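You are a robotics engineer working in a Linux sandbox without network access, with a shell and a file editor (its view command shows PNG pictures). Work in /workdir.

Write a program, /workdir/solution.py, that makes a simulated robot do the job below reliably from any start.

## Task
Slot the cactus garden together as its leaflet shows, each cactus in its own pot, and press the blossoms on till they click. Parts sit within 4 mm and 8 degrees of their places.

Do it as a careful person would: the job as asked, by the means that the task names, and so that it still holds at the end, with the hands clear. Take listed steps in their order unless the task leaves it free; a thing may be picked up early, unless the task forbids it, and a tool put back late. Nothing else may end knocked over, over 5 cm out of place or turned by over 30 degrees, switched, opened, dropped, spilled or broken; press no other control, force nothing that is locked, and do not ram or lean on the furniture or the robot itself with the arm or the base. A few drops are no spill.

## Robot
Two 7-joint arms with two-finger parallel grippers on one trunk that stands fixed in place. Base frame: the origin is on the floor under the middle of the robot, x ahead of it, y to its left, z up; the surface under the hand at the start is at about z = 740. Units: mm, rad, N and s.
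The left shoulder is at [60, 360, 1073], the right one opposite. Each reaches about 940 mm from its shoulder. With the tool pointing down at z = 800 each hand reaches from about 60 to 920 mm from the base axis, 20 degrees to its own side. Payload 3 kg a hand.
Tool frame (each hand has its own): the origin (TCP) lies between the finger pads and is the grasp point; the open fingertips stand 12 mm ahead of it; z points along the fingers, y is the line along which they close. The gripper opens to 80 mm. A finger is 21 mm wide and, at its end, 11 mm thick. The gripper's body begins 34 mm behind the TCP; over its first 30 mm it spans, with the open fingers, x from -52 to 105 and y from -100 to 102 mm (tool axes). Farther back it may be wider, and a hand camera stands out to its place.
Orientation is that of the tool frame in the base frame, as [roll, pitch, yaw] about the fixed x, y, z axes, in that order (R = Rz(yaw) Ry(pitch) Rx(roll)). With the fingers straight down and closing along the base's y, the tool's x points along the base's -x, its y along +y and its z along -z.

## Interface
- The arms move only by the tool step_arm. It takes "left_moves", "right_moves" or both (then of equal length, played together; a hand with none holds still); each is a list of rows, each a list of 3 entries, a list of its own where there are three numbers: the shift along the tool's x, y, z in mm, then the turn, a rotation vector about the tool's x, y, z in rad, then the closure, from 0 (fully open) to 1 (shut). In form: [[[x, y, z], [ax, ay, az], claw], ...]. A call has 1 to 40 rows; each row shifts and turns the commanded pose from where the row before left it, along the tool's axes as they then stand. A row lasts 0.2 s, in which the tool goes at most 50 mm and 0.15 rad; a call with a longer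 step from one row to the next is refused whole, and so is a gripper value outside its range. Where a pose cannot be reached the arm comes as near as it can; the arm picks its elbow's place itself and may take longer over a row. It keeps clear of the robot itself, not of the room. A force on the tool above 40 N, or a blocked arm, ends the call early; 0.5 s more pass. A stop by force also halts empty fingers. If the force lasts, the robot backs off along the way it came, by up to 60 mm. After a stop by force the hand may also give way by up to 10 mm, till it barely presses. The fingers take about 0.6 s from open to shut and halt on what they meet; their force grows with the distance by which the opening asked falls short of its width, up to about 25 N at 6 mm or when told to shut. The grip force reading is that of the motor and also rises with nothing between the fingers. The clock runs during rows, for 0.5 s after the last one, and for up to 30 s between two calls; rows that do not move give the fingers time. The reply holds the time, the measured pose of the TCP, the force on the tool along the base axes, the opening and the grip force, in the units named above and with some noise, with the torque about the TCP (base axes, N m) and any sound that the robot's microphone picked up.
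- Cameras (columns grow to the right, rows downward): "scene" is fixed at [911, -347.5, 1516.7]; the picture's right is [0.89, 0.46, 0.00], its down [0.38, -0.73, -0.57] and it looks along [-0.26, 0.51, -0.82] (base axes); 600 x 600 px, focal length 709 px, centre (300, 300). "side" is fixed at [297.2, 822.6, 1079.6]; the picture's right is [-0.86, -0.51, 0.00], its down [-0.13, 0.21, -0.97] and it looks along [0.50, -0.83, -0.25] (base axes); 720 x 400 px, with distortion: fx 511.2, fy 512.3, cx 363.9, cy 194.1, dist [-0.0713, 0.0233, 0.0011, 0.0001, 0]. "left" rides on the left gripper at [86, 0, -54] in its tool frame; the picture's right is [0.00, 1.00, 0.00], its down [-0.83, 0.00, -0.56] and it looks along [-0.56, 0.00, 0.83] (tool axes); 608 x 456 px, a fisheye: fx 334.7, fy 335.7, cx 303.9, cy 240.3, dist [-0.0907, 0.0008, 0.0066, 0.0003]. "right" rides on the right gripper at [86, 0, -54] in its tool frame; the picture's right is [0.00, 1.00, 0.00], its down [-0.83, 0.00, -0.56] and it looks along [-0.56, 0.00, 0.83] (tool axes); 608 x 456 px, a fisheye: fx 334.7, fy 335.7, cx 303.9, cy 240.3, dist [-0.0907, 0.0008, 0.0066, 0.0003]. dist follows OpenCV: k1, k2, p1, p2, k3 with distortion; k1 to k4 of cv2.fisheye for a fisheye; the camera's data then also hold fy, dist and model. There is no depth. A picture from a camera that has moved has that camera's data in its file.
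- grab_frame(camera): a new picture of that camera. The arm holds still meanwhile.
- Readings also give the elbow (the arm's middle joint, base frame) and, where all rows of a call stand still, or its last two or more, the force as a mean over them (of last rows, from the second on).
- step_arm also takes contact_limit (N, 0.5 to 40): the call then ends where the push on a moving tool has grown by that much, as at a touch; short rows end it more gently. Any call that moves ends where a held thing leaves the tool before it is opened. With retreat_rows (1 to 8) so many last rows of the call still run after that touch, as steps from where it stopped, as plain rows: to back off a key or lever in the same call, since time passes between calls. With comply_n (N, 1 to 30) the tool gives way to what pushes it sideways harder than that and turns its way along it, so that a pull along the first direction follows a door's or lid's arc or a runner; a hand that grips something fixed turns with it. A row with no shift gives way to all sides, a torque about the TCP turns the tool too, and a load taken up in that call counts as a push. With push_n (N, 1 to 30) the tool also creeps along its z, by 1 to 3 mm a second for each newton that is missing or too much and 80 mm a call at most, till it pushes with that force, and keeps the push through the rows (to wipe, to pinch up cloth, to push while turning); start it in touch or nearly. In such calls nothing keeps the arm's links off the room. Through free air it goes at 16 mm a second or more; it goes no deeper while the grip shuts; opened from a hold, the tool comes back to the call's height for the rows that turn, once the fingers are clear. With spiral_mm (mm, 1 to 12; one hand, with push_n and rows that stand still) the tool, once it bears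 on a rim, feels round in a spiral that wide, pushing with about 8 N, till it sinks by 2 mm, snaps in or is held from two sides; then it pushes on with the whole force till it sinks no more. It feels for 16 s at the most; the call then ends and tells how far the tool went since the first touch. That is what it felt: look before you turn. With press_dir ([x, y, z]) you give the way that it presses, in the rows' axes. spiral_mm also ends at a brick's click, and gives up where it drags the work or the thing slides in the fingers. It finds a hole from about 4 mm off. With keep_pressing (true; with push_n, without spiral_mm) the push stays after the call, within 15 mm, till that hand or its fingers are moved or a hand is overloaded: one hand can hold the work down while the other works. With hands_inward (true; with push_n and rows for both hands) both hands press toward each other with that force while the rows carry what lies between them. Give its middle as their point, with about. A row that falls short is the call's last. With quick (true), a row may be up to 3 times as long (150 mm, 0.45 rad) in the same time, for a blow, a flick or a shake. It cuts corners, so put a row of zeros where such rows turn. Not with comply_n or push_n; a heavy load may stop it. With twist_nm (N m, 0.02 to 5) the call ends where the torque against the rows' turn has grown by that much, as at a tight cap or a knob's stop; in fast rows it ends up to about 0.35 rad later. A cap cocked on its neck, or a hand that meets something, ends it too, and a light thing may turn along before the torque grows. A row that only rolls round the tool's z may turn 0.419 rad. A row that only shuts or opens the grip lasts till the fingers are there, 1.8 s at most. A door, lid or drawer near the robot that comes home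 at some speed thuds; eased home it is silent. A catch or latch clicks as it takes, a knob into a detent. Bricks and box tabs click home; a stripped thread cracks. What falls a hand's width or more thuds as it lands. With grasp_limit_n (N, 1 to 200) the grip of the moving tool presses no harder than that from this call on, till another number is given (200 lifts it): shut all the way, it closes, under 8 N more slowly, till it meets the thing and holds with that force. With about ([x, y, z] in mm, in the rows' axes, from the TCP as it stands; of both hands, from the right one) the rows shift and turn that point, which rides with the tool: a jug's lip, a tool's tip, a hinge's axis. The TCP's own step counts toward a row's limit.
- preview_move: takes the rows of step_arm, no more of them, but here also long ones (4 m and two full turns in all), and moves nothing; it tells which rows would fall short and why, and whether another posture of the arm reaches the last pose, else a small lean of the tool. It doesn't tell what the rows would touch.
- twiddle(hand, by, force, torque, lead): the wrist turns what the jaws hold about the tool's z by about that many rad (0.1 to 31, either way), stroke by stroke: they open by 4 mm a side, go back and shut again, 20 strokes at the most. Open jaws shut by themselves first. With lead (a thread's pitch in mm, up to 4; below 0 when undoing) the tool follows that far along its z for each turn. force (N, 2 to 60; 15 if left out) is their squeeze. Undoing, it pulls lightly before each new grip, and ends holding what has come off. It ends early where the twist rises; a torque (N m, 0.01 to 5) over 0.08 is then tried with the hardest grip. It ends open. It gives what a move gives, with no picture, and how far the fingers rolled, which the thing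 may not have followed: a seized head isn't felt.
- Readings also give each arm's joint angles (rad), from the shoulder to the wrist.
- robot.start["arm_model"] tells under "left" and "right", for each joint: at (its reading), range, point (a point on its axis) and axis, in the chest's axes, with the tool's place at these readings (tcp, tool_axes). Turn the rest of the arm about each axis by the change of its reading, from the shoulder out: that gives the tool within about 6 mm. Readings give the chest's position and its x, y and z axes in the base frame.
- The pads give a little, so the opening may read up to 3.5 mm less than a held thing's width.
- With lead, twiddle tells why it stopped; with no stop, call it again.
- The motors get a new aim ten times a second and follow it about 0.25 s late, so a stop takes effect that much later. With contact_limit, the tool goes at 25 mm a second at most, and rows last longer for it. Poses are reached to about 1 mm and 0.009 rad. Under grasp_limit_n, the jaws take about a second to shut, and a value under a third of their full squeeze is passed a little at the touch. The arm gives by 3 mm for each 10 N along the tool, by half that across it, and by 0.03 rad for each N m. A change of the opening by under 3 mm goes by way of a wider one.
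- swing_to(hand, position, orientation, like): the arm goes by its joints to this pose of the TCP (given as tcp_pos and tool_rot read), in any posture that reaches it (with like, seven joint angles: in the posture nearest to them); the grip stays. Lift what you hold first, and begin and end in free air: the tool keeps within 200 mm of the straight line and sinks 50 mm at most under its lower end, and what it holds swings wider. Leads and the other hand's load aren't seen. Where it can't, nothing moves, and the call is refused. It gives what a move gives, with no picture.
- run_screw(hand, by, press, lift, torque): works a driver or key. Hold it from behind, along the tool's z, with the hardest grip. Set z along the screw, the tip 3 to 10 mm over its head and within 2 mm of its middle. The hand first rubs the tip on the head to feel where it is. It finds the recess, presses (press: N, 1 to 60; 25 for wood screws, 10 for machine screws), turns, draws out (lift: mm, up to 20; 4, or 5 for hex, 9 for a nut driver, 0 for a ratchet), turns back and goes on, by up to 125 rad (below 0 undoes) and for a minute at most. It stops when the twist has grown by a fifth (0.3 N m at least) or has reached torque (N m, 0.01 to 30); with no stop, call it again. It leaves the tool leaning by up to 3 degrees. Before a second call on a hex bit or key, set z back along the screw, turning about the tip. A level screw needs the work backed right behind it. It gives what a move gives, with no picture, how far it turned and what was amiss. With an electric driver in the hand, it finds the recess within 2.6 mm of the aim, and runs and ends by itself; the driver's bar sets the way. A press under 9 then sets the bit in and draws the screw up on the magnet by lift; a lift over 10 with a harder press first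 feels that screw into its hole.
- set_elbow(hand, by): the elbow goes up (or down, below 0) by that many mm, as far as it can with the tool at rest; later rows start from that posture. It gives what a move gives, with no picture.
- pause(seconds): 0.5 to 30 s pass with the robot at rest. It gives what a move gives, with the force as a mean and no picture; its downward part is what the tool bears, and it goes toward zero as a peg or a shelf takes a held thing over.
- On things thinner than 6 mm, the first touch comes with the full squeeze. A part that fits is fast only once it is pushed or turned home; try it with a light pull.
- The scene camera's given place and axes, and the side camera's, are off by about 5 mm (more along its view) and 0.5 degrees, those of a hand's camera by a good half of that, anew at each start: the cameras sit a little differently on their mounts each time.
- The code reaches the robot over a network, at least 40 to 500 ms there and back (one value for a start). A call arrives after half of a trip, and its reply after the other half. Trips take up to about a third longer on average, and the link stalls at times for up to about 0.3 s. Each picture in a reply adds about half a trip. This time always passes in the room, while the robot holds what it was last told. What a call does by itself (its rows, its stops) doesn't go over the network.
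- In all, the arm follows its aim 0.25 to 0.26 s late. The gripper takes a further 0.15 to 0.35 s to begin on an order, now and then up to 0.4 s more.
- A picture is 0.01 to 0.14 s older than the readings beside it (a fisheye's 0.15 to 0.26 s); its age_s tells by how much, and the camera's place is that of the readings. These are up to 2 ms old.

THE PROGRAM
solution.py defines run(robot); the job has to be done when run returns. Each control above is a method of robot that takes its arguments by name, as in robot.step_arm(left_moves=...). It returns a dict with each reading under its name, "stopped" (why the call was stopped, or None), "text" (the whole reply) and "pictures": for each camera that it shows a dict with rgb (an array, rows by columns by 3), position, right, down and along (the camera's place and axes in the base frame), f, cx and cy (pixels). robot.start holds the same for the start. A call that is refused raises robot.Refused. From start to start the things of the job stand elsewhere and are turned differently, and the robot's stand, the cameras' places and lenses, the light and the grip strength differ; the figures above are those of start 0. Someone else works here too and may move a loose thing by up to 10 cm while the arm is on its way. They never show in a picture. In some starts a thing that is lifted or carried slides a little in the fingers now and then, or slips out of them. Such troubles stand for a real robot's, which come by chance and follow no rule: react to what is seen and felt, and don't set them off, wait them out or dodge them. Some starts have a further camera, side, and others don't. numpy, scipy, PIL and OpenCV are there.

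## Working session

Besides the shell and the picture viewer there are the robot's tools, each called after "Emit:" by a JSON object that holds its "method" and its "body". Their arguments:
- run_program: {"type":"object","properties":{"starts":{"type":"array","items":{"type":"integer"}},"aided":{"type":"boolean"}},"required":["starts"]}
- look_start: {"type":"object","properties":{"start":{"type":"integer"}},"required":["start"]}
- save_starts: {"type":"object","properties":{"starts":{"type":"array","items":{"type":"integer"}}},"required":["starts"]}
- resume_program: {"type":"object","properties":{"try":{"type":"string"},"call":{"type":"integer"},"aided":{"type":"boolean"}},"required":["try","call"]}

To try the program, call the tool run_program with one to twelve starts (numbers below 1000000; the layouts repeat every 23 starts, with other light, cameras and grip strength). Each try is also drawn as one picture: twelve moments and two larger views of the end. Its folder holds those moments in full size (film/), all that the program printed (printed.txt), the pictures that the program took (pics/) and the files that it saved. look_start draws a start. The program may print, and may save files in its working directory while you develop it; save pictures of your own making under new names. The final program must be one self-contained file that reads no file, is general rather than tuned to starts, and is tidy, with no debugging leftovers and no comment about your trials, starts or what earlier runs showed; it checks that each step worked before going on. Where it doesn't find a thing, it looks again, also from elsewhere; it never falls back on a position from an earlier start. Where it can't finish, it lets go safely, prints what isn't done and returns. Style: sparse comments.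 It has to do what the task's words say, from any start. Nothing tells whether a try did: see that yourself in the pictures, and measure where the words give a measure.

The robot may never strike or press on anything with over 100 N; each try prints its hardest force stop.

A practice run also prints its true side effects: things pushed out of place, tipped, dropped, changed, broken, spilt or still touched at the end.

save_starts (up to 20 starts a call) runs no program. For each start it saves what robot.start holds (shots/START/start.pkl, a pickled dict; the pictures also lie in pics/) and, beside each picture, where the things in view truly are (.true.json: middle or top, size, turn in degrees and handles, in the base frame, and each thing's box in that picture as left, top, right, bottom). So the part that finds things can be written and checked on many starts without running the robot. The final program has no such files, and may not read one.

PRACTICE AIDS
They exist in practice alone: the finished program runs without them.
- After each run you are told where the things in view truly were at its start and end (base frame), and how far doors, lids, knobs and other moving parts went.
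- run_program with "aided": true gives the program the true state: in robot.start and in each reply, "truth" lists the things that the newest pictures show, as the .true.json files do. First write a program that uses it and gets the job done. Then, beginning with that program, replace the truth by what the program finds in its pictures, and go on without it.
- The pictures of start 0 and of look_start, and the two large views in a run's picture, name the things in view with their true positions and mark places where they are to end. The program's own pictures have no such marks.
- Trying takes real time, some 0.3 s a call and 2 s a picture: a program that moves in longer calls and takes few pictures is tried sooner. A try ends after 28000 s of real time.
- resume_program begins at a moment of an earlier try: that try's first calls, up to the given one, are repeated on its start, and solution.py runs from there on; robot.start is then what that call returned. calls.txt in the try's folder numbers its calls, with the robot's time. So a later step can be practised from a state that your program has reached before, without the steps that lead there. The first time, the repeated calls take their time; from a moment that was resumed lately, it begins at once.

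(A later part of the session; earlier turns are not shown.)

```bash
cd /workdir && cat src/a_math.py src/b_shapes.py
```

```text
"""Assembles the cactus garden: one hand carries each part, the other hand's camera watches."""
import collections
import contextlib
import copy
import functools
import itertools
import re

import cv2
import numpy as np
from scipy.spatial.transform import Rotation

# ---------------------------------------------------------------- poses (4 x 4, mm)


def shift(x=0.0, y=0.0, z=0.0):
    T = np.eye(4)
    T[:3, 3] = x, y, z
    return T


def twist(d):
    T = shift(*d[:3])
    T[:3, :3] = Rotation.from_rotvec(d[3:]).as_matrix()
    return T


def turn(axis, degrees):
    return twist(np.radians(degrees) * np.eye(6)[3 + "xyz".index(axis)])


def inv(T):
    U = np.eye(4)
    U[:3, :3] = T[:3, :3].T
    U[:3, 3] = -T[:3, 3] @ T[:3, :3]
    return U


def between(A, B):
    """Shift and rotation vector that lead from A to B, in A's axes."""
    D = inv(A) @ B
    return np.r_[D[:3, 3], Rotation.from_matrix(D[:3, :3]).as_rotvec()]


def gap(A, B):
    d = between(A, B)
    return np.linalg.norm(d[:3]), np.degrees(np.linalg.norm(d[3:]))


def act(T, points):
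    return points @ T[:3, :3].T + T[:3, 3]


def unit(v):
    return v / (np.linalg.norm(v, axis=-1, keepdims=True) + 1e-12)


def heading(T):
    return np.degrees(np.arctan2(T[1, 0] - T[0, 1], T[0, 0] + T[1, 1]))


def leaning(T):
    return np.degrees(np.arccos(np.clip(T[2, 2], -1, 1)))


def lattice(*axes):
    return np.array(list(itertools.product(*axes)), float)


def spaced(a, b, step):
    return np.linspace(a, b, int(np.ceil(abs(b - a) / step)) + 1)


# ---------------------------------------------------------------- what the things look like

# log(R/G), log(B/G), least and greatest brightness against the table's
COLOURS = {
    "board": (0.33, -0.37, 0.25, 1.1), "pine": (0.15, -0.25, 0.45, 1.5),
    "soil": (0.24, -0.18, 0.2, 0.75), "white": (0.02, -0.02, 0.7, 2.8),
    "pink": (0.66, 0.16, 0.3, 1.4),
    "orange": (0.48, -0.29, 0.2, 1.1), "cream": (0.06, -0.09, 0.4, 2.0),
    "blue": (-0.28, 0.31, 0.2, 1.2), "round": (-0.25, -0.74, 0.25, 1.3),
    "paddle": (-0.66, -0.13, 0.2, 1.2), "tall": (-0.61, -0.42, 0.15, 1.0),
    "yellow": (0.13, -0.60, 0.3, 1.8), "tan": (0.20, -0.35, 0.35, 1.8),
    "cut": (0.27, -0.22, 0.1, 0.75), "hole": None, "any": None,
}
COLOUR = {name: i for i, name in enumerate(COLOURS)}
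X, Y, Z = np.eye(3)
PLY = 5.0

# half outlines (across, up) of the flat parts, from the middle of the foot
OUTLINES = {
    "broad tall": [
        (0, 0), (18, 0), (20, 3), (20, 24), (14, 30), (14, 55), (30, 55), (35.3, 57.2),
        (37.5, 62.5), (37.5, 89.5), (35.3, 94.8), (30, 97), (24.7, 94.8), (22.5, 89.5), (22.5, 71),
        (14, 71), (14, 101), (12.1, 108), (7.5, 113), (2.9, 115), (2.9, 59), (0, 59)],
    "broad paddle": [
        (0, 0), (18, 0), (20, 3), (20, 24), (14, 31), (19, 39), (22, 49), (23, 60), (22, 72),
        (29, 75), (35, 82), (38, 91), (36, 96), (31, 97.5), (23, 95), (15.5, 87), (10, 93),
        (2.9, 96), (2.9, 49), (0, 49)],
    "broad round": [
        (0, 0), (18, 0), (20, 3), (20, 24), (13.5, 31.5), (22.5, 37), (30.3, 45), (34, 53), (35, 60),
        (34, 67), (30.3, 75), (22.5, 83), (13.4, 87.7), (2.9, 90), (2.9, 45.5), (0, 45.5)],
    "pegged tall": [
        (0, 58.5), (2.9, 58.5), (2.9, 2), (4.5, 0), (12, 0), (14, 3), (14, 24), (13.7, 70), (27, 70),
        (31.6, 71.9), (33.5, 76.5), (33.5, 95.5), (31.6, 100), (27, 102), (22.4, 100), (20.5, 95.5),
        (20.5, 83), (13.7, 83), (13.7, 101), (12, 108), (7.5, 113), (2.75, 115), (2.75, 122),
        (1.5, 124), (0, 124)],
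    "pegged paddle": [
        (0, 49), (2.9, 49), (2.9, 2), (4.5, 0), (12, 0), (14, 3), (14, 24), (12, 30.5), (17, 39),
        (20, 49), (20.5, 59), (27, 60), (33, 65), (36, 72), (33.5, 76.5), (28, 77.5), (19, 74.5),
        (15, 85), (9, 92), (2.75, 95), (2.75, 102), (1.5, 104), (0, 104)],
    "pegged round": [
        (0, 46), (2.9, 46), (2.9, 2), (4.5, 0), (12, 0), (14, 3), (14, 24), (12, 31), (20, 36.5),
        (26.8, 44.5), (30, 52), (31, 59.5), (30, 67), (26.8, 74.5), (20, 82.5), (12, 87.2),
        (2.75, 89.4), (2.75, 96), (1.5, 98), (0, 98)],
    "sign": [
        (0, 0), (18, 0), (20, 2), (20, 10), (31, 10), (33, 12), (33, 29), (31, 31), (0, 31)],
    "fence": [(0, 0), (98, 0), (100, 2), (100, 10), (123, 10)] + [
        p for c in range(115, -1, -23)
        for p in ((c + 8, 58), (c, 68), (c - 8, 58), (c - 8, 36), (c - 15, 36)) if p[0] >= 0],
}


class Shape:
    """Edges, coloured surface samples and solid boxes of a rigid thing, in its own frame.

    falls: the ways it may lie after a fall; guise: the turn about z after which its colours look the same."""

    def __init__(self, boxes, step=2.5, colour=None, falls=(), guise=0):
        self.boxes, self.step, self.mask = np.array(boxes, float), step, None
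        self.colour, self.falls, self.guise = colour, falls, guise
        self.height, self.size = self.boxes[:, 1, 2].max(), np.ptp(self.boxes, axis=(0, 1))
        self.edges = np.zeros((0, 15))  # point, tangent, normals and colours left and right, rounded
        self.skin = np.zeros((0, 8))    # point, normal, colour, weight
        grids = [lattice(*[spaced(a, b, 2 * step) for a, b in zip(*box)]) for box in self.boxes]
        self.hull = np.vstack([g[(g[:, None] == box).any((1, 2))] for g, box in zip(grids, self.boxes)])

    def line(self, a, b, left, right, colours, rounded=False):
        n = max(1, round(np.linalg.norm(b - a) / self.step))
        points = a + (np.arange(n)[:, None] + 0.5) / n * (b - a)
        rest = np.r_[unit(b - a), unit(left), unit(right), [COLOUR[c] for c in colours], rounded]
        self.edges = np.vstack([self.edges, np.c_[points, np.tile(rest, (n, 1))]])

    def rim(self, corners, normal, face, side, flat=False):
        """A closed border with the face on its left."""
        for a, b in zip(corners, np.roll(corners, -1, 0)):
            if np.linalg.norm(b - a) > 0.9:
                colour = face((a + b) / 2) if callable(face) else face
                self.line(a, b, normal, normal if flat else np.cross(b - a, normal), (colour, side))

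    def paint(self, points, normal, colour, weight=1.0):
        rest = np.r_[normal, COLOUR[colour], weight / len(points)]
        self.skin = np.vstack([self.skin, np.c_[points, np.tile(rest, (len(points), 1))]])

    def covers(self, points):
        cells = np.rint((points[..., 1:] + (130, 10)) * 4).astype(int)
        return self.mask[cells[..., 1].clip(0, 559), cells[..., 0].clip(0, 1039)]


def rectangle(dx, dy, z, x=0.0, y=0.0):
    return np.array([(1, -1, 0), (1, 1, 0), (-1, 1, 0), (-1, -1, 0)]) * (dx / 2, dy / 2, 0) + (x, y, z)


def border(corners, step):
    return np.vstack([np.linspace(a, b, int(np.linalg.norm(b - a) / step) + 1, endpoint=False)
                      for a, b in zip(corners, np.roll(corners, -1, 0))])


def plate_shape(name, colour, tab):
    half = np.array(OUTLINES[name], float)
    outline = np.vstack([half, half[::-1] * (-1, 1)])
    width, height = half.max(0)
    s = Shape([[(-PLY / 2, -width, 0), (PLY / 2, width, height)]], 4.0 if width > 60 else 2.0, colour,
              [np.eye(4), turn("y", 90), turn("x", 90)])
    image = np.zeros((560, 1040), np.uint8)
    cv2.fillPoly(image, [np.rint((outline + (130, 10)) * 4).astype(np.int32)], 1)
    depth = (cv2.distanceTransform(image, cv2.DIST_L2, 3)
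             - cv2.distanceTransform(1 - image, cv2.DIST_L2, 3)) / 4
    s.mask = depth
    s.hull = s.hull[s.covers(s.hull) > -1]
    pitch = max(4.0, np.sqrt(width * height) / 8)
    grid = lattice([0], np.arange(-width - 8, width + 9, pitch), np.arange(tab + 3, height + 9, pitch))
    inside = s.covers(grid)
    for sign in (1, -1):
        corners = np.c_[np.full(len(outline), sign * PLY / 2), outline * (sign, 1)]
        s.rim(corners, sign * X, lambda p: colour if p[2] > tab else "tan", "cut")
        foot = half[np.abs(half[:, 1] - tab) < 0.1, 0].min() - 1
        start = 4.0 if name.startswith("pegged") else 0.0
        for a, b in ((-foot, -start), (start, foot)):
            s.line(np.array([sign * PLY / 2, sign * a, tab]), np.array([sign * PLY / 2, sign * b, tab]),
                   sign * X, sign * X, (colour, "tan"))
        s.paint(grid[inside > 1.5] + sign * X * PLY / 2, sign * X, colour)
        s.paint(grid[(inside < -4) & (inside > -10)] + sign * X * PLY / 2, sign * X, colour, -0.6)
    s.hull = np.vstack([s.hull, s.edges[::2, :3]])
    return s


POT = (45.0, 53.0, 32.0)
POT_FOOT = (37.8, 48.1)


def octagon(dx, dy, z, corner=1.3):
    corners = rectangle(dx, dy, z)
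    return np.array([c + corner * unit(corners[(i + k) % 4] - c) for i, c in enumerate(corners) for k in (-1, 1)])


def pot_shape(colour):
    dx, dy, h = POT
    s = Shape([[(-dx / 2, -dy / 2, h - 5), (dx / 2, dy / 2, h)],
               [(-POT_FOOT[0] / 2, -POT_FOOT[1] / 2, 0), (POT_FOOT[0] / 2, POT_FOOT[1] / 2, h)]],
              2.5, colour, [np.eye(4), turn("y", 96), turn("x", 95), turn("x", 180)], 90)
    top, band, foot = octagon(46.1, 54, 32.65), octagon(43.3, 51.7, 26), octagon(*POT_FOOT, 0)
    sides = unit(np.cross(np.roll(top, -1, 0) - top, Z))
    walls = unit(sides - Z / 12)
    for i, j in zip(range(-1, 7), range(8)):
        s.line(foot[j], band[j], walls[i], walls[j], (colour, colour), True)
        if i % 2:
            s.line(top[i], top[j], Z, sides[i], (colour, colour), True)
            s.line(foot[j], foot[i], -Z, walls[i], ("any", colour), True)
            wall = [top[i] + f * (top[j] - top[i]) - sides[i] * (0.5 + d / 10) - d * Z
                    for f in (0.13, 0.38, 0.62, 0.87) for d in (4, 13, 22)]
            s.paint(np.array(wall), sides[i], colour, 0.7)
    s.rim(octagon(42.5, 50.5, 32.4, 0.6), Z, "soil", colour, flat=True)
    s.paint(lattice([-16, -9, 9, 16], [-20, -10, 10, 20], [h]), Z, "soil")
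    s.paint(border(rectangle(dx + 14, dy + 14, h), 12), Z, "soil", -0.7)
    s.paint(lattice([-15, 0, 15], [-20, -7, 7, 20], [0]), -Z, colour)
    return s


BOARD = (110.0, 270.0, 16.0)
POCKETS = {"blue": 88.0, "orange": 0.0, "cream": -88.0}
SLOT_OFFSET, BEVEL = 44.0, 0.6


def block_shape(dx, dy, h, colour="pine"):
    s = Shape([[(-dx / 2, -dy / 2, 0), (dx / 2, dy / 2, h)]], 4.0)
    s.rim(rectangle(dx, dy, h - BEVEL), Z, colour, colour)
    s.paint(border(rectangle(dx - 12, dy - 12, h), 22), Z, colour)
    s.paint(border(rectangle(dx + 26, dy + 26, h), 28), Z, colour, -0.8)
    return s


def board_shape():
    s, h = block_shape(*BOARD, "board"), BOARD[2] - BEVEL
    holes = [rectangle(40.7, 50.4, h, 0, y) for y in POCKETS.values()]
    for hole in holes + [rectangle(5.8, 201, h, SLOT_OFFSET), rectangle(5.8, 41, h, -SLOT_OFFSET)]:
        s.rim(hole[::-1], Z, "board", "hole")
    return s


def blossom_shape():
    s = Shape([[(-9, -9, 0), (9, 9, 14)], [(-11, -12.5, 6), (11, 12.5, 13)]],
              1.5, "pink", [np.eye(4), turn("y", 90), turn("x", 180)], 30)
    a = np.radians(np.arange(0, 360, 10))
    ring = np.c_[np.sin(-a), np.cos(a), 0 * a]
    petals = ring * (10.3 + 2.4 * np.abs(np.cos(3 * a)))[:, None]
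    s.rim(petals + 13 * Z, Z, "pink", "pink")
    for p, q in zip(ring[::2] * 4, np.roll(ring[::2] * 4, -1, 0)):
        s.line(p + 14 * Z, q + 14 * Z, Z, Z, ("yellow", "pink"))
    tips = petals[np.cos(6 * a) > 0]
    tiers, below = [0.58 * tips, 0.92 * tips + 5 * Z, tips + 13 * Z], np.tile(-Z, (len(tips), 1))
    for low, high in zip(tiers, tiers[1:]):
        walls = unit(np.cross(np.roll(low, -1, 0) - low, high - low))
        for i in range(len(tips)):
            s.line(low[i], high[i], walls[i - 1], walls[i], ("pink", "pink"), True)
            s.line(low[i], low[i - 1], below[i - 1], walls[i - 1], ("pink", "pink"), True)
            s.paint(0.45 * (low + high)[i:i + 1], walls[i], "pink", 0.05)
        below = walls
    s.paint(ring[::4] * 7.5 + 13 * Z, Z, "pink")
    s.paint(ring[::9] * 2 + 14 * Z, Z, "yellow", 0.3)
    s.paint(ring[::4] * 21 + 13 * Z, Z, "pink", -0.6)
    s.hull = s.edges[::2, :3]
    return s


def leaflet_shape():
    """The sheet lies in z = 0 and rises along x from its lower edge; its stand is a wedge."""
    s = Shape([[(0, -210, -4), (306, 210, 0)]], 6.0)
    sides = lattice(spaced(0, 300, 12), (-210, 210), spaced(-270, 0, 12))
    s.hull = np.vstack([s.hull, sides[(sides[:, 2] > -1.75 * sides[:, 0]) & (sides[:, 2] > 0.58 * sides[:, 0] - 240)]])
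    return s


def neighbour_shape():
    """Room to be left for the other kit, before its own leaflet."""
    return Shape([[(-270, -320, 0), (0, 320, 14)], [(-260, -295, 0), (-135, 295, 48)],
                  [(-250, -150, 0), (0, 130, 190)]], 7.0)


BODY = np.array([[(-32, -103, -105), (32, 103, -33)], [(-40, -40, -270), (40, 40, -105)],
                 [(-53, -19, -85), (-30, 19, -45)], [(70, -22, -84), (110, 22, -48)],
                 [(30, -12, -98), (78, 12, -49)]], float)
BULGE, CORES = 54.0, np.array([[(0, -51, -87), (0, 51, -87)], [(0, 0, -270), (0, 0, -87)]], float)
FINGER = np.array([[(-10.5, 0, back), (10.5, thick, front)]
                   for thick, back, front in ((13, 5, 12), (16, -2, 5), (20, -12, -2), (27, -34, -12))])


def hand_boxes(opening):
    finger = FINGER + Y * min(opening, 80) / 2
    return np.vstack([finger, np.sort(finger * (1, -1, 1), 1), BODY])


@functools.cache
def hand_shape(opening):
    return Shape(np.vstack([hand_boxes(opening), [[(-48, -100, -270), (48, 100, -55)]]]), 3.0)
```

```bash
cd /workdir && cat src/d_arm.py src/e_cell.py
```

```text
# ---------------------------------------------------------------- the arms

DOWN = turn("y", 180)
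UPPER_ARM, FOREARM, HAND = np.array([(82.5, 0, 316), (-82.5, 0, 384), (-88, 0, 207)])
SPARE = 10.0  # how much wider than a part the fingers open
FLAT_HELD = np.r_[2, 0.3, 2, np.radians([0.7, 2.5, 0.7])]
BULK_HELD = np.r_[2, 0.8, 2, np.radians([1.5, 2.5, 1.5])]


class Trouble(Exception):
    """Something went wrong that another attempt may mend."""


class Lost(Trouble):
    """Something went wrong for good."""


def raised(T, by):
    return shift(z=by) @ T


def camera_pose(data):
    T = shift(*data["position"])
    T[:3, :3] = Rotation.from_matrix(np.column_stack([data["right"], data["down"], data["along"]])).as_matrix()
    return T


def distance_to_boxes(points, boxes):
    if not len(points):
        return 100.0
    points = np.ascontiguousarray(points.T)
    outside = np.maximum(boxes[:, 0, :, None] - points, points - boxes[:, 1, :, None])
    deepest = outside.max(1).min()
    return deepest if deepest < 0 else np.sqrt((np.maximum(outside, 0) ** 2).sum(1).min())


def straight(A, B, step, turn_step=0.13):
    """Poses along the straight way from A to B."""
    d = between(A, B)
    n = int(max(np.linalg.norm(d[:3]) / step, np.linalg.norm(d[3:]) / turn_step)) + 1
    return [A @ twist(d * (i + 1) / n) for i in range(n)]


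def spin(axis, angles):
    """Rotation matrices about y (1) or z (2)."""
    R, i, j = np.zeros(np.shape(angles) + (3, 3)), (axis + 1) % 3, (axis + 2) % 3
    R[..., axis, axis], R[..., i, i], R[..., j, j] = 1, np.cos(angles), np.cos(angles)
    R[..., j, i], R[..., i, j] = np.sin(angles), -np.sin(angles)
    return R


class Joints:
    """An arm's kinematics. Angles count as in the left arm; times mirror they are this arm's readings."""

    def __init__(self, start, side):
        model = start["arm_model"][side]
        self.root = shift(*start["chest position"])
        self.root[:3, :3] = np.transpose(start["chest axes"])
        self.root = self.root @ shift(*model["point"][0])
        self.mirror = np.ones(7) if side == "left" else np.array([-1, 1, -1, 1, -1, 1, -1])
        self.limits, self.known = np.sort(np.transpose(model["range"]) * self.mirror, 0), {}
        self.limits[0, 3] = 0.65  # the arm is nearly straight there

    def frames(self, q):
        """The elbow, the wrist and the tool's pose."""
        R = self.root[:3, :3] @ spin(2, -q[0]) @ spin(1, q[1]) @ spin(2, -q[2])
        elbow = self.root[:3, 3] + R @ UPPER_ARM
        R = R @ spin(1, q[3])
        wrist = elbow + R @ FOREARM
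        R = R @ spin(2, -q[4]) @ spin(1, q[5])
        T = shift(*wrist + R @ HAND)
        T[:3, :3] = R @ spin(2, -q[6])
        return elbow, wrist, T

    def margin(self, q):
        return np.degrees(np.minimum(q - self.limits[0], self.limits[1] - q).min(-1))

    def solutions(self, T):
        """Joint angles that give the pose, for many angles of the last joint."""
        q7 = np.tile(np.linspace(*self.limits[:, 6], 200), 2)
        R = T[:3, :3] @ spin(2, q7)
        reach = T[:3, 3] @ R - HAND
        a, b = np.linalg.norm(UPPER_ARM), np.linalg.norm(FOREARM)
        with np.errstate(invalid="ignore"):
            q4 = np.arccos(((reach ** 2).sum(1) - a * a - b * b) / (2 * a * b)) + np.arccos(UPPER_ARM @ FOREARM / a / b)
            span = UPPER_ARM @ spin(1, q4) + FOREARM
            q5 = np.arcsin(reach[:, 1] / span[:, 0])
        q5[200:] = np.copysign(np.pi, q5[200:]) - q5[200:]
        q6 = np.arctan2(span[:, 0] * np.cos(q5), span[:, 2]) - np.arctan2(reach[:, 0], reach[:, 2])
        R = R @ spin(1, -q6) @ spin(2, q5) @ spin(1, -q4)
        side = -np.sign(R[:, 2, 0])
        q1, q3 = -np.arctan2(side * R[:, 1, 2], side * R[:, 0, 2]), np.arctan(R[:, 2, 1] / R[:, 2, 0])
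        return np.c_[q1, side * np.arccos(R[:, 2, 2].clip(-1, 1)), q3, q4, q5, q6, q7]

    def posture(self, T, like=None):
        """The angles for the pose, or None: elbow high, wrist bent, joints far from their stops and near to like."""
        key = T.round(2).tobytes(), like is None or like.tobytes()
            q = self.solutions(inv(self.root) @ T)
            q = q[(self.margin(q) > 2) & (np.abs(q[:, 2]) < 1.2)]
            cost = q[:, 2] ** 2 + (q[:, 4] / 2) ** 2 + 10 / np.minimum(self.margin(q), 30) + (0.3 - q[:, 5]).clip(0)
            cost += 0 if like is None else ((q - like) ** 2).sum(1) / 2
            self.known[key] = q[cost.argmin()] if len(q) else None

    def spheres(self, q):
        """Centres and radii that enclose the arm from the elbow on."""
        elbow, wrist, T = self.frames(q)
        hand = np.array([(0, y, -85, 58) for y in (-60, -20, 20, 60)] + [(0, 80, -55, 42), (0, -80, -55, 42)] + [
            (90, 0, -66, 32), (0, 45, -12, 30), (0, -45, -12, 30), (0, 0, -135, 62), (0, 0, -210, 75)])
        return np.vstack([np.c_[act(T, hand[:, :3]), hand[:, 3]], np.c_[np.linspace(wrist, elbow, 7), np.full(7, 75)]])


class Arm:
    def __init__(self, robot, side):
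        self.robot, self.side, self.sign = robot, side, 1 if side == "left" else -1
        self.reply, self.joints = robot.start, Joints(robot.start, side)
        self.shoulder = self.joints.root[:3, 3]
        self.opening, self.held, self.slip = self.width, None, Link(np.eye(4), spread(1, 1))
        self.shunned = []  # poses at which something went wrong
        self.arrive(self.reading)
        first = robot.start["pictures"][side]
        self.mount = Link(inv(self.pose) @ camera_pose(first), spread(3, 0.5))
        self.white = white_point(first["rgb"])

    @property
    def pose(self):
        return self.link.pose

    @property
    def chain(self):
        return [self.link, self.slip]

    @property
    def reading(self):
        T = shift(*self.reply[self.side + "_tcp_pos"])
        T[:3, :3] = Rotation.from_euler("xyz", self.reply[self.side + "_tool_rot"]).as_matrix()
        return T

    @property
    def angles(self):
        return self.joints.mirror * self.reply[self.side + "_joint angles"]

    @property
    def width(self):
        return self.reply[self.side + "_gripper_width"]

    @property
    def force(self):
        return np.array(self.reply[self.side + "_force"])

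    @property
    def boxes(self):
        """What of the hand blocks a camera's sight; the bracket doesn't."""
        return hand_boxes(self.width)[:-1]

    def arrive(self, pose):
        self.link = Link(pose, spread(0.5, 0.15))

    def slack(self, T):
        """Degrees left to the nearest stop of a joint, or 0 out of reach."""
        q = self.joints.posture(T)
        return 0 if q is None else self.joints.margin(q)

    def spheres(self, T=None, q=None):
        """Spheres round the arm and what it holds, as it stands or with the hand at T."""
        q = self.angles if T is None else self.joints.posture(T) if q is None else q
        if not self.held:
            return self.joints.spheres(q)
        load = act((self.pose if T is None else T) @ inv(self.pose) @ self.held.pose, self.held.shape.hull[::10])
        return np.vstack([self.joints.spheres(q), np.c_[load, np.zeros(len(load))]])

    def rows(self, poses):
        closure = float(np.clip(1 - self.opening / 80, 0, 1))
        steps = [between(A, B) for A, B in zip([self.pose] + poses, poses)]
        return {self.side + "_moves": [[d[:3].tolist(), d[3:].tolist(), closure] for d in steps]}

    def reaches(self, poses):
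        return "fall short" not in self.robot.preview_move(**self.rows(poses))["text"]

    def run(self, poses, **options):
        """Plays the poses as rows. Returns whether the hand got to the last one."""
        for first in range(0, len(poses), 40):
            batch, start = poses[first:first + 40], self.pose
            self.reply = self.robot.step_arm(**self.rows(batch), **options)
            if self.reply["stopped"] or "out of reach" in self.reply["text"]:
                on_line = re.search(r"stopped in row (\d+).*on the row's line", self.reply["text"])
                rows = list(zip([start] + batch, batch))[:int(on_line[1])][-4:] if on_line else []
                way = [T for A, B in rows for T in straight(A, B, 0.3)] or [self.reading]
                self.arrive(min(way, key=lambda T: np.linalg.norm((T - self.reading)[:3, 3])))
                self.check_hold()
                return False
            self.settle(batch[-1], gap(start, batch[-1])[0])
            self.check_hold()
        return True

    def check_hold(self):
        """Notes a click of the held part; raises Trouble if the fingers have lost it."""
        part = self.held
        if not part:
            return
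        part.clicked |= "snap" in self.reply["text"] or "click" in self.reply["text"]
        if self.width < 0.6 * part.shape.size.min():
            self.held, part.missing, part.strayed = None, True, True
            part.put(part.pose)
            raise Trouble("the %s has slipped out of the hand" % part.name)

    def settle(self, target, distance):
        """After a short move the commanded pose is more exact than the reading."""
        off, angle = gap(target, self.reading)
        trust = 0.3 * min(1, distance / 80) if off < 4 and angle < 1.2 else 0.6
        self.arrive(target @ twist(trust * between(target, self.reading)))

    def move(self, target, step=30, **options):
        pause = [] if "contact_limit" in options else [target] * 2
        return self.run(straight(self.pose, target, step) + pause, **options)

    def swing(self, target, angles):
        """Goes there by the joints. Returns False if the robot won't."""
        try:
            self.reply = self.robot.swing_to(
                hand=self.side, position=target[:3, 3].tolist(),
                orientation=Rotation.from_matrix(target[:3, :3]).as_euler("xyz").tolist(),
                like=(angles * self.joints.mirror).tolist())
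        except self.robot.Refused as e:
            log("refused", str(e)[:60], self.side, target[:3, 3], self.pose[:3, 3], *DEBUG_APART(self, target))
            return False
        if self.reply["stopped"]:
            self.arrive(self.reading)
            self.check_hold()
            raise Trouble("the %s hand was stopped on its way: %s" % (self.side, self.reply["stopped"]))
        self.settle(target, 100)
        self.check_hold()
        if np.abs(self.angles - angles).max() > 0.2 or gap(target, self.reading)[0] > 3.5: log("SWING", self.angles - angles, gap(target, self.reading))
        return True

    def glide(self, target, angles):
        """Goes there in rows along the way that the joints would take. Returns whether it could."""
        stops = [self.pose] + [self.joints.frames(q)[2] for q in np.linspace(self.angles, angles, 7)[1:-1]] + [target]
        poses = [T for A, B in zip(stops, stops[1:]) for T in straight(A, B, 40)]
        log("glide", len(poses), target[:3, 3], self.pose[:3, 3])
        return len(poses) <= 40 and self.reaches(poses) and self.run(poses + [target] * 2)

    def grip(self, opening):
        self.opening = opening
        self.run([self.pose])

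    def close_on(self, part, width):
        """Shuts the fingers; opens them again and returns False unless they stop on the part."""
        self.grip(0)
        log(" width", self.width, width, self.force)
        least = min(width, part.shape.size[0]) if part.shape.guise else width
        gripped = least - 3.7 < self.width < width + 3
        if not gripped:
            self.grip(min(width + SPARE, 80))
        return gripped

    def hold(self, part, pose):
        self.held, self.slip = part, Link(np.eye(4), FLAT_HELD if self.width < 8 else BULK_HELD)
        part.put(pose, carrier=self)


# ---------------------------------------------------------------- the workplace

TABLE = 740.0
STANDING = np.r_[6, 6, 0.4, np.radians([0.3, 0.3, 6])]
LEANING = np.r_[6, 6, 0.6, np.radians([0.5, 3, 6])]
AT_REST = np.r_[2.5, 2.5, 0.4, np.radians([0.2, 0.2, 2])]
PLAY = np.r_[0.8, 0.8, 0.3, np.radians([0.5, 1.5, 1.5])]
BLOCKS = {"pegged rack": (170, 116, 22), "broad rack": (210, 80, 22), "fence block": (36, 230, 16)}
RACKS = {"fence": "fence block", "broad": "broad rack", "sign": "broad rack", "pegged": "pegged rack", "blossom": "pegged rack"}
CACTI = {"round": "blue", "tall": "orange", "paddle": "cream"}


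class Space:
    """Distances from the things on the table."""

    def __init__(self, things, table):
        self.points, self.table, self.cells = np.vstack([act(t.pose, t.shape.hull) for t in things]), table, {}

    def room(self, T, boxes, most=30):
        low, high = boxes[:, 0].min(0) - most, boxes[:, 1].max(0) + most
        lowest = (boxes * T[2, :3]).min(1).sum(1).min() + T[2, 3]
        reach = T[:2, 3] + (np.sort(np.stack([low, high], -1) * T[:2, :3, None]).sum(1)).T
        key = (*np.floor(reach[0] / 40), *np.ceil(reach[1] / 40), np.floor((lowest - most) / 10))
        if key not in self.cells:
            inside = (self.points > np.r_[key[:2], key[4] / 4] * 40) & (self.points < np.r_[key[2:4], np.inf] * 40)
            self.cells[key] = self.points[inside.all(1)].T.copy()
        local = T[:3, :3].T @ (self.cells[key] - T[:3, 3:])
        near = local[:, ((local > low[:, None]) & (local < high[:, None])).all(0)]
        return min(distance_to_boxes(near.T, boxes), lowest - self.table, most)

    def hand_room(self, T, opening, most=30):
        return self.room(T, CORES, self.room(T, hand_boxes(opening), most) + BULGE) - BULGE


def apart(a, b):
    return (np.linalg.norm(a[:, None, :3] - b[:, :3], axis=2) - a[:, None, 3] - b[:, 3]).min()


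class Cell:
    """Both arms and what is known of the things round them."""

    def __init__(self, robot):
        self.robot = robot
        self.arms = [Arm(robot, "left"), Arm(robot, "right")]
        self.things, self.table, self.wall = {}, TABLE, shift(2000)
        self.blind = []  # camera places from which something was not to be seen

    @property
    def scene(self):
        return list(self.things.values())

    def other(self, arm):
        return self.arms[arm is self.arms[0]]

    def space(self, *without):
        return Space([t for t in self.scene if t not in without and t.carrier not in self.arms], self.table)

    def on_table(self, pose):
        """Whether a thing at that pose stands upright on the table itself."""
        return leaning(pose) < 3 and pose[2, 3] < self.table + 3

    def wall_room(self, spheres):
        """An arm's distance from the wall and, for its wrist and forearm, from the leaflets."""
        wrist = spheres[spheres[:, 3] > 70, :3]
        sheets = [distance_to_boxes(act(inv(t.pose), wrist), t.shape.boxes) - 55 for t in self.scene if t.name == "leaflet"]
        return min(sheets + [-(act(inv(self.wall), spheres[:, :3])[:, 0] + spheres[:, 3]).max()])

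    def rests(self, arm, poses=()):
        """Places for the idle hand before its own shoulder; first those clear of the other hand at the poses."""
        other = self.other(arm)
        spheres = np.vstack([other.spheres()] + [other.spheres(T) for T in poses if other.slack(T)])
        places = [shift(*arm.shoulder) @ turn("z", angle * arm.sign) @ shift(out, 0, up) @ DOWN
                  for out, up in ((370, -60), (290, -120), (400, 150)) for angle in (10, 0, -10, -20, -30, -40, -50)]
        places = [T for T in places if arm.slack(T)]
        return sorted(places, key=lambda T: -min(apart(arm.spheres(T), spheres), 1.5 * self.wall_room(arm.spheres(T)), 90))

    def picture(self, arm, data=None):
        data = data or self.robot.grab_frame(camera=arm.side)["pictures"][arm.side]
        return Picture(data, [arm.link, arm.mount], arm.white, [(a.pose, a.boxes) for a in self.arms])

    def view(self, arm, target, azimuth, elevation, distance):
        """The hand's pose whose camera looks at the target from that direction."""
        camera = (shift(*target) @ turn("z", azimuth) @ turn("y", 90 + elevation) @ turn("z", 90)
                  @ shift(z=-distance))
        return camera @ inv(arm.mount.pose)

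    def route(self, arm, goal, caution, insist):
        """Poses and joint angles that lead to the goal clear of the things and the other arm, or None.

        With more caution (0 to 3), the way draws farther back towards the robot.
        If it insists, the arm may also keep to the posture that it has."""
        space, spheres = self.space(), self.other(arm).spheres()
        start, joints, checked = arm.pose, arm.joints, {}
        grip = inv(start) @ arm.held.pose if arm.held else None
        error = start - joints.frames(arm.angles)[2]

        def margins(q, T):
            room, own = space.hand_room(T, arm.width), arm.spheres(T, q)
            if arm.held:
                room = min(room, space.room(raised(T @ grip, -10), arm.held.shape.boxes))
            return np.array([room, apart(own, spheres), self.wall_room(own)])

        def clear(A, a, B, b):
            n = int(gap(A, B)[0] / 10 + np.abs(b - a).max() / 0.06) + 1
            for f in np.random.default_rng(0).permutation(n) / n + 1 / n:
                q = a + f * (b - a)
                T = joints.frames(q)[2] + (A is start) * (1 - f) * error
                eased = [least + 0.15 * np.linalg.norm(T[:2, 3] - place) for place, least in tight]
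                if (T[2, 3] < min(A[2, 3], B[2, 3]) - 40 or np.linalg.norm((T - A - f * (B - A))[:3, 3]) > 170
                        or (margins(q, T) < np.min(eased + [(15, 20, 30)], 0)).any()):
                    return False
            return True

        def in_stages(A, B):
            """The straight way with two stops, at which the hand is turned as the joints would turn it."""
            a, b = joints.posture(A), joints.posture(B)
            stops = [] if a is None or b is None else [(f, joints.frames(a + f * (b - a))[2]) for f in (1 / 3, 2 / 3)]
            return [A] + [shift(*(A + f * (B - A) - T)[:3, 3]) @ T for f, T in stops] + [B]

        def drawn(T, pull, rise):
            return shift(*unit((arm.shoulder - T[:3, 3]) * (1, 1, 0)) * pull) @ raised(T, max(0, rise))

        if not arm.slack(goal):
            return None
        tight = [(T[:2, 3], margins(q, T) - 2) for q, T in ((arm.angles, start), (joints.posture(goal), goal))]
        options, rest = [] if caution else [[]], self.rests(arm)[0]
        for pull, height in itertools.product((0, 80, 180)[caution:], range(820, 1120, 20)):
            if height > min(start[2, 3], goal[2, 3]) + 10:
                ends = [drawn(T, pull, height - T[2, 3]) for T in (start, goal)]
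                options += [ends[1:], ends[:1]] * (not caution) + [ends] + [in_stages(*ends)] * (height > 1000)
        steps = (0, 60), (80, 60), (0, 0), (0, 130), (80, 130), (80, 220), (180, 220)
        options += [[drawn(start, *a), rest, drawn(goal, *b)] for a, b in itertools.product(steps, steps)]
        for steady, option in itertools.product((False, True)[:1 + insist], options):
            way = [(start, arm.angles)]
            for T in [T for T in option if min(max(gap(T, start)), max(gap(T, goal))) > 5] + [goal]:
                way.append((T, joints.posture(T, way[-1][1] if steady else None)))
                key = way[-1][1] is not None and np.r_[way[-2][1], way[-1][1]].tobytes()
                if key not in checked:
                    checked[key] = key and clear(*way[-2], *way[-1])
                if not checked[key]:
                    break
            else:
                return way[1:]
        return None

    def travel(self, arm, goal, insist=True):
        """Takes the hand to the goal; if the robot won't swing there by any route, then row by row."""
        for caution in (0, 1, 2, 3) if insist else (0,):
            way = self.route(arm, goal, caution, insist)
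            if way is None and not caution:
                return False
            if way and all(arm.swing(*stop) for stop in way):
                return True
        way = insist and self.route(arm, goal, 0, insist)
        return bool(way) and all(arm.swing(*stop) or arm.glide(*stop) for stop in way)

    def park(self, arm, poses=()):
        if not any(gap(arm.pose, T)[0] < 20 or self.travel(arm, T) for T in self.rests(arm, poses)[:5]):
            raise Trouble("the %s hand finds no way out" % arm.side)

    def look(self, arm, target, azimuth, elevation, distance):
        """A picture from about that direction, in a list that is empty if the arm can't get there."""
        T = self.view(arm, target, azimuth, elevation, distance)
        for _ in range(20):
            if arm.slack(T) < 8:
                T = shift(*unit((arm.shoulder - T[:3, 3]) * (1, 1, 0)) * 12) @ T
        T = raised(T, max(0, self.table + 175 - T[2, 3]))
        usable = arm.slack(T) >= 8 and min(self.space().hand_room(T, arm.width), self.wall_room(arm.spheres(T))) > 25
        return [self.picture(arm)] if usable and self.travel(arm, T, insist=False) else []

    def overview(self, place, distance=320):
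        """Pictures from a few sides, by the hands that are free."""
        pictures = []
        for arm in sorted(self.arms, key=lambda a: np.linalg.norm(a.shoulder - place)):
            if not arm.held and len(pictures) < 3:
                self.park(self.other(arm), [shift(*place + 150 * Z) @ DOWN])
                for azimuth, elevation in ((-60, 55), (0, 70), (45, 50)):
                    pictures += self.look(arm, place, heading(self.things["base"].pose) + azimuth * arm.sign, elevation, distance)
        return pictures

    def fit(self, pictures, things, mounts=False):
        links = [t.carrier.slip if t.carrier in self.arms else t.link for t in things]
        hands = [p.chain[0] for p in pictures] + [t.carrier.link for t in things if t.carrier in self.arms]
        extra = list(dict.fromkeys(hands)) + [a.mount for a in self.arms if mounts]
        refine(pictures, things, self.scene, links + extra)

    def try_places(self, pictures, thing, places, sigma):
        """Fits the thing from each of the places, leaving it where it was; returns (quality, pose), the best first."""
        results, link, carrier = [], thing.link, thing.carrier
        scene = [t for t in self.scene if t is not thing] + [thing]
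        for pose in places:
            thing.link, thing.carrier = Link(pose, sigma), None
            if thing.shape.size.max() > 150:
                align(pictures, [thing], scene, thing.link, sigma * (1.5, 1.5, 0.5, 0.1, 0.1, 0.4), 30)
            align(pictures, [thing], scene, thing.link, sigma * 0.5)
            refine(pictures, [thing], scene, [thing.link], (3, 2))
            colour = colour_match(pictures, thing.shape, thing.pose[None])[0]
            results.append((np.sqrt(max(colour, 0) * agreement(pictures, [thing], scene)), thing.pose))
        thing.link, thing.carrier = link, carrier
        return sorted(results, key=lambda r: -r[0])

    def seek(self, pictures, thing, guesses, sigma, tilting=False):
        """Searches the pictures for the thing, from sets of random poses; returns (quality, pose), the best first."""
        shape, others = thing.shape, [t for t in self.scene if thing not in ancestors(t)]
        twins = [t for t in others if t.shape.colour == shape.colour]
        blanked = [picture.without(twins) for picture in pictures] if thing in self.scene else pictures
        hits = [hit for poses in guesses for hit in search(blanked, shape, poses, others, 4, tilting)]
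        hits.sort(key=lambda hit: -hit[1])
        places = [T @ turn("z", angle) for T, score in hits[:8] for angle in {0, shape.guise}
                  if score > max(0.1, 0.6 * hits[0][1])]
        return [r for r in self.try_places(pictures, thing, places, sigma) if not taken(others, shape, r[1][None])]

    def find(self, pictures, thing, centre, extent, height, sigma, least):
        """Searches for a thing that stands round the centre and enters it where it's found."""
        centre = shift(*centre[:2, 3], self.table + height) @ turn("z", heading(centre))
        results = self.seek(pictures, thing, [scattered(centre, extent)], sigma)
        if not results or results[0][0] < 0.4: log("find", thing.name, [round(float(r[0]), 2) for r in results], results[0][1][:3, 3] if results else None)
        if not results or results[0][0] < least:
            return False
        thing.put(results[0][1], sigma)
        self.things[thing.name] = thing
        return True
```

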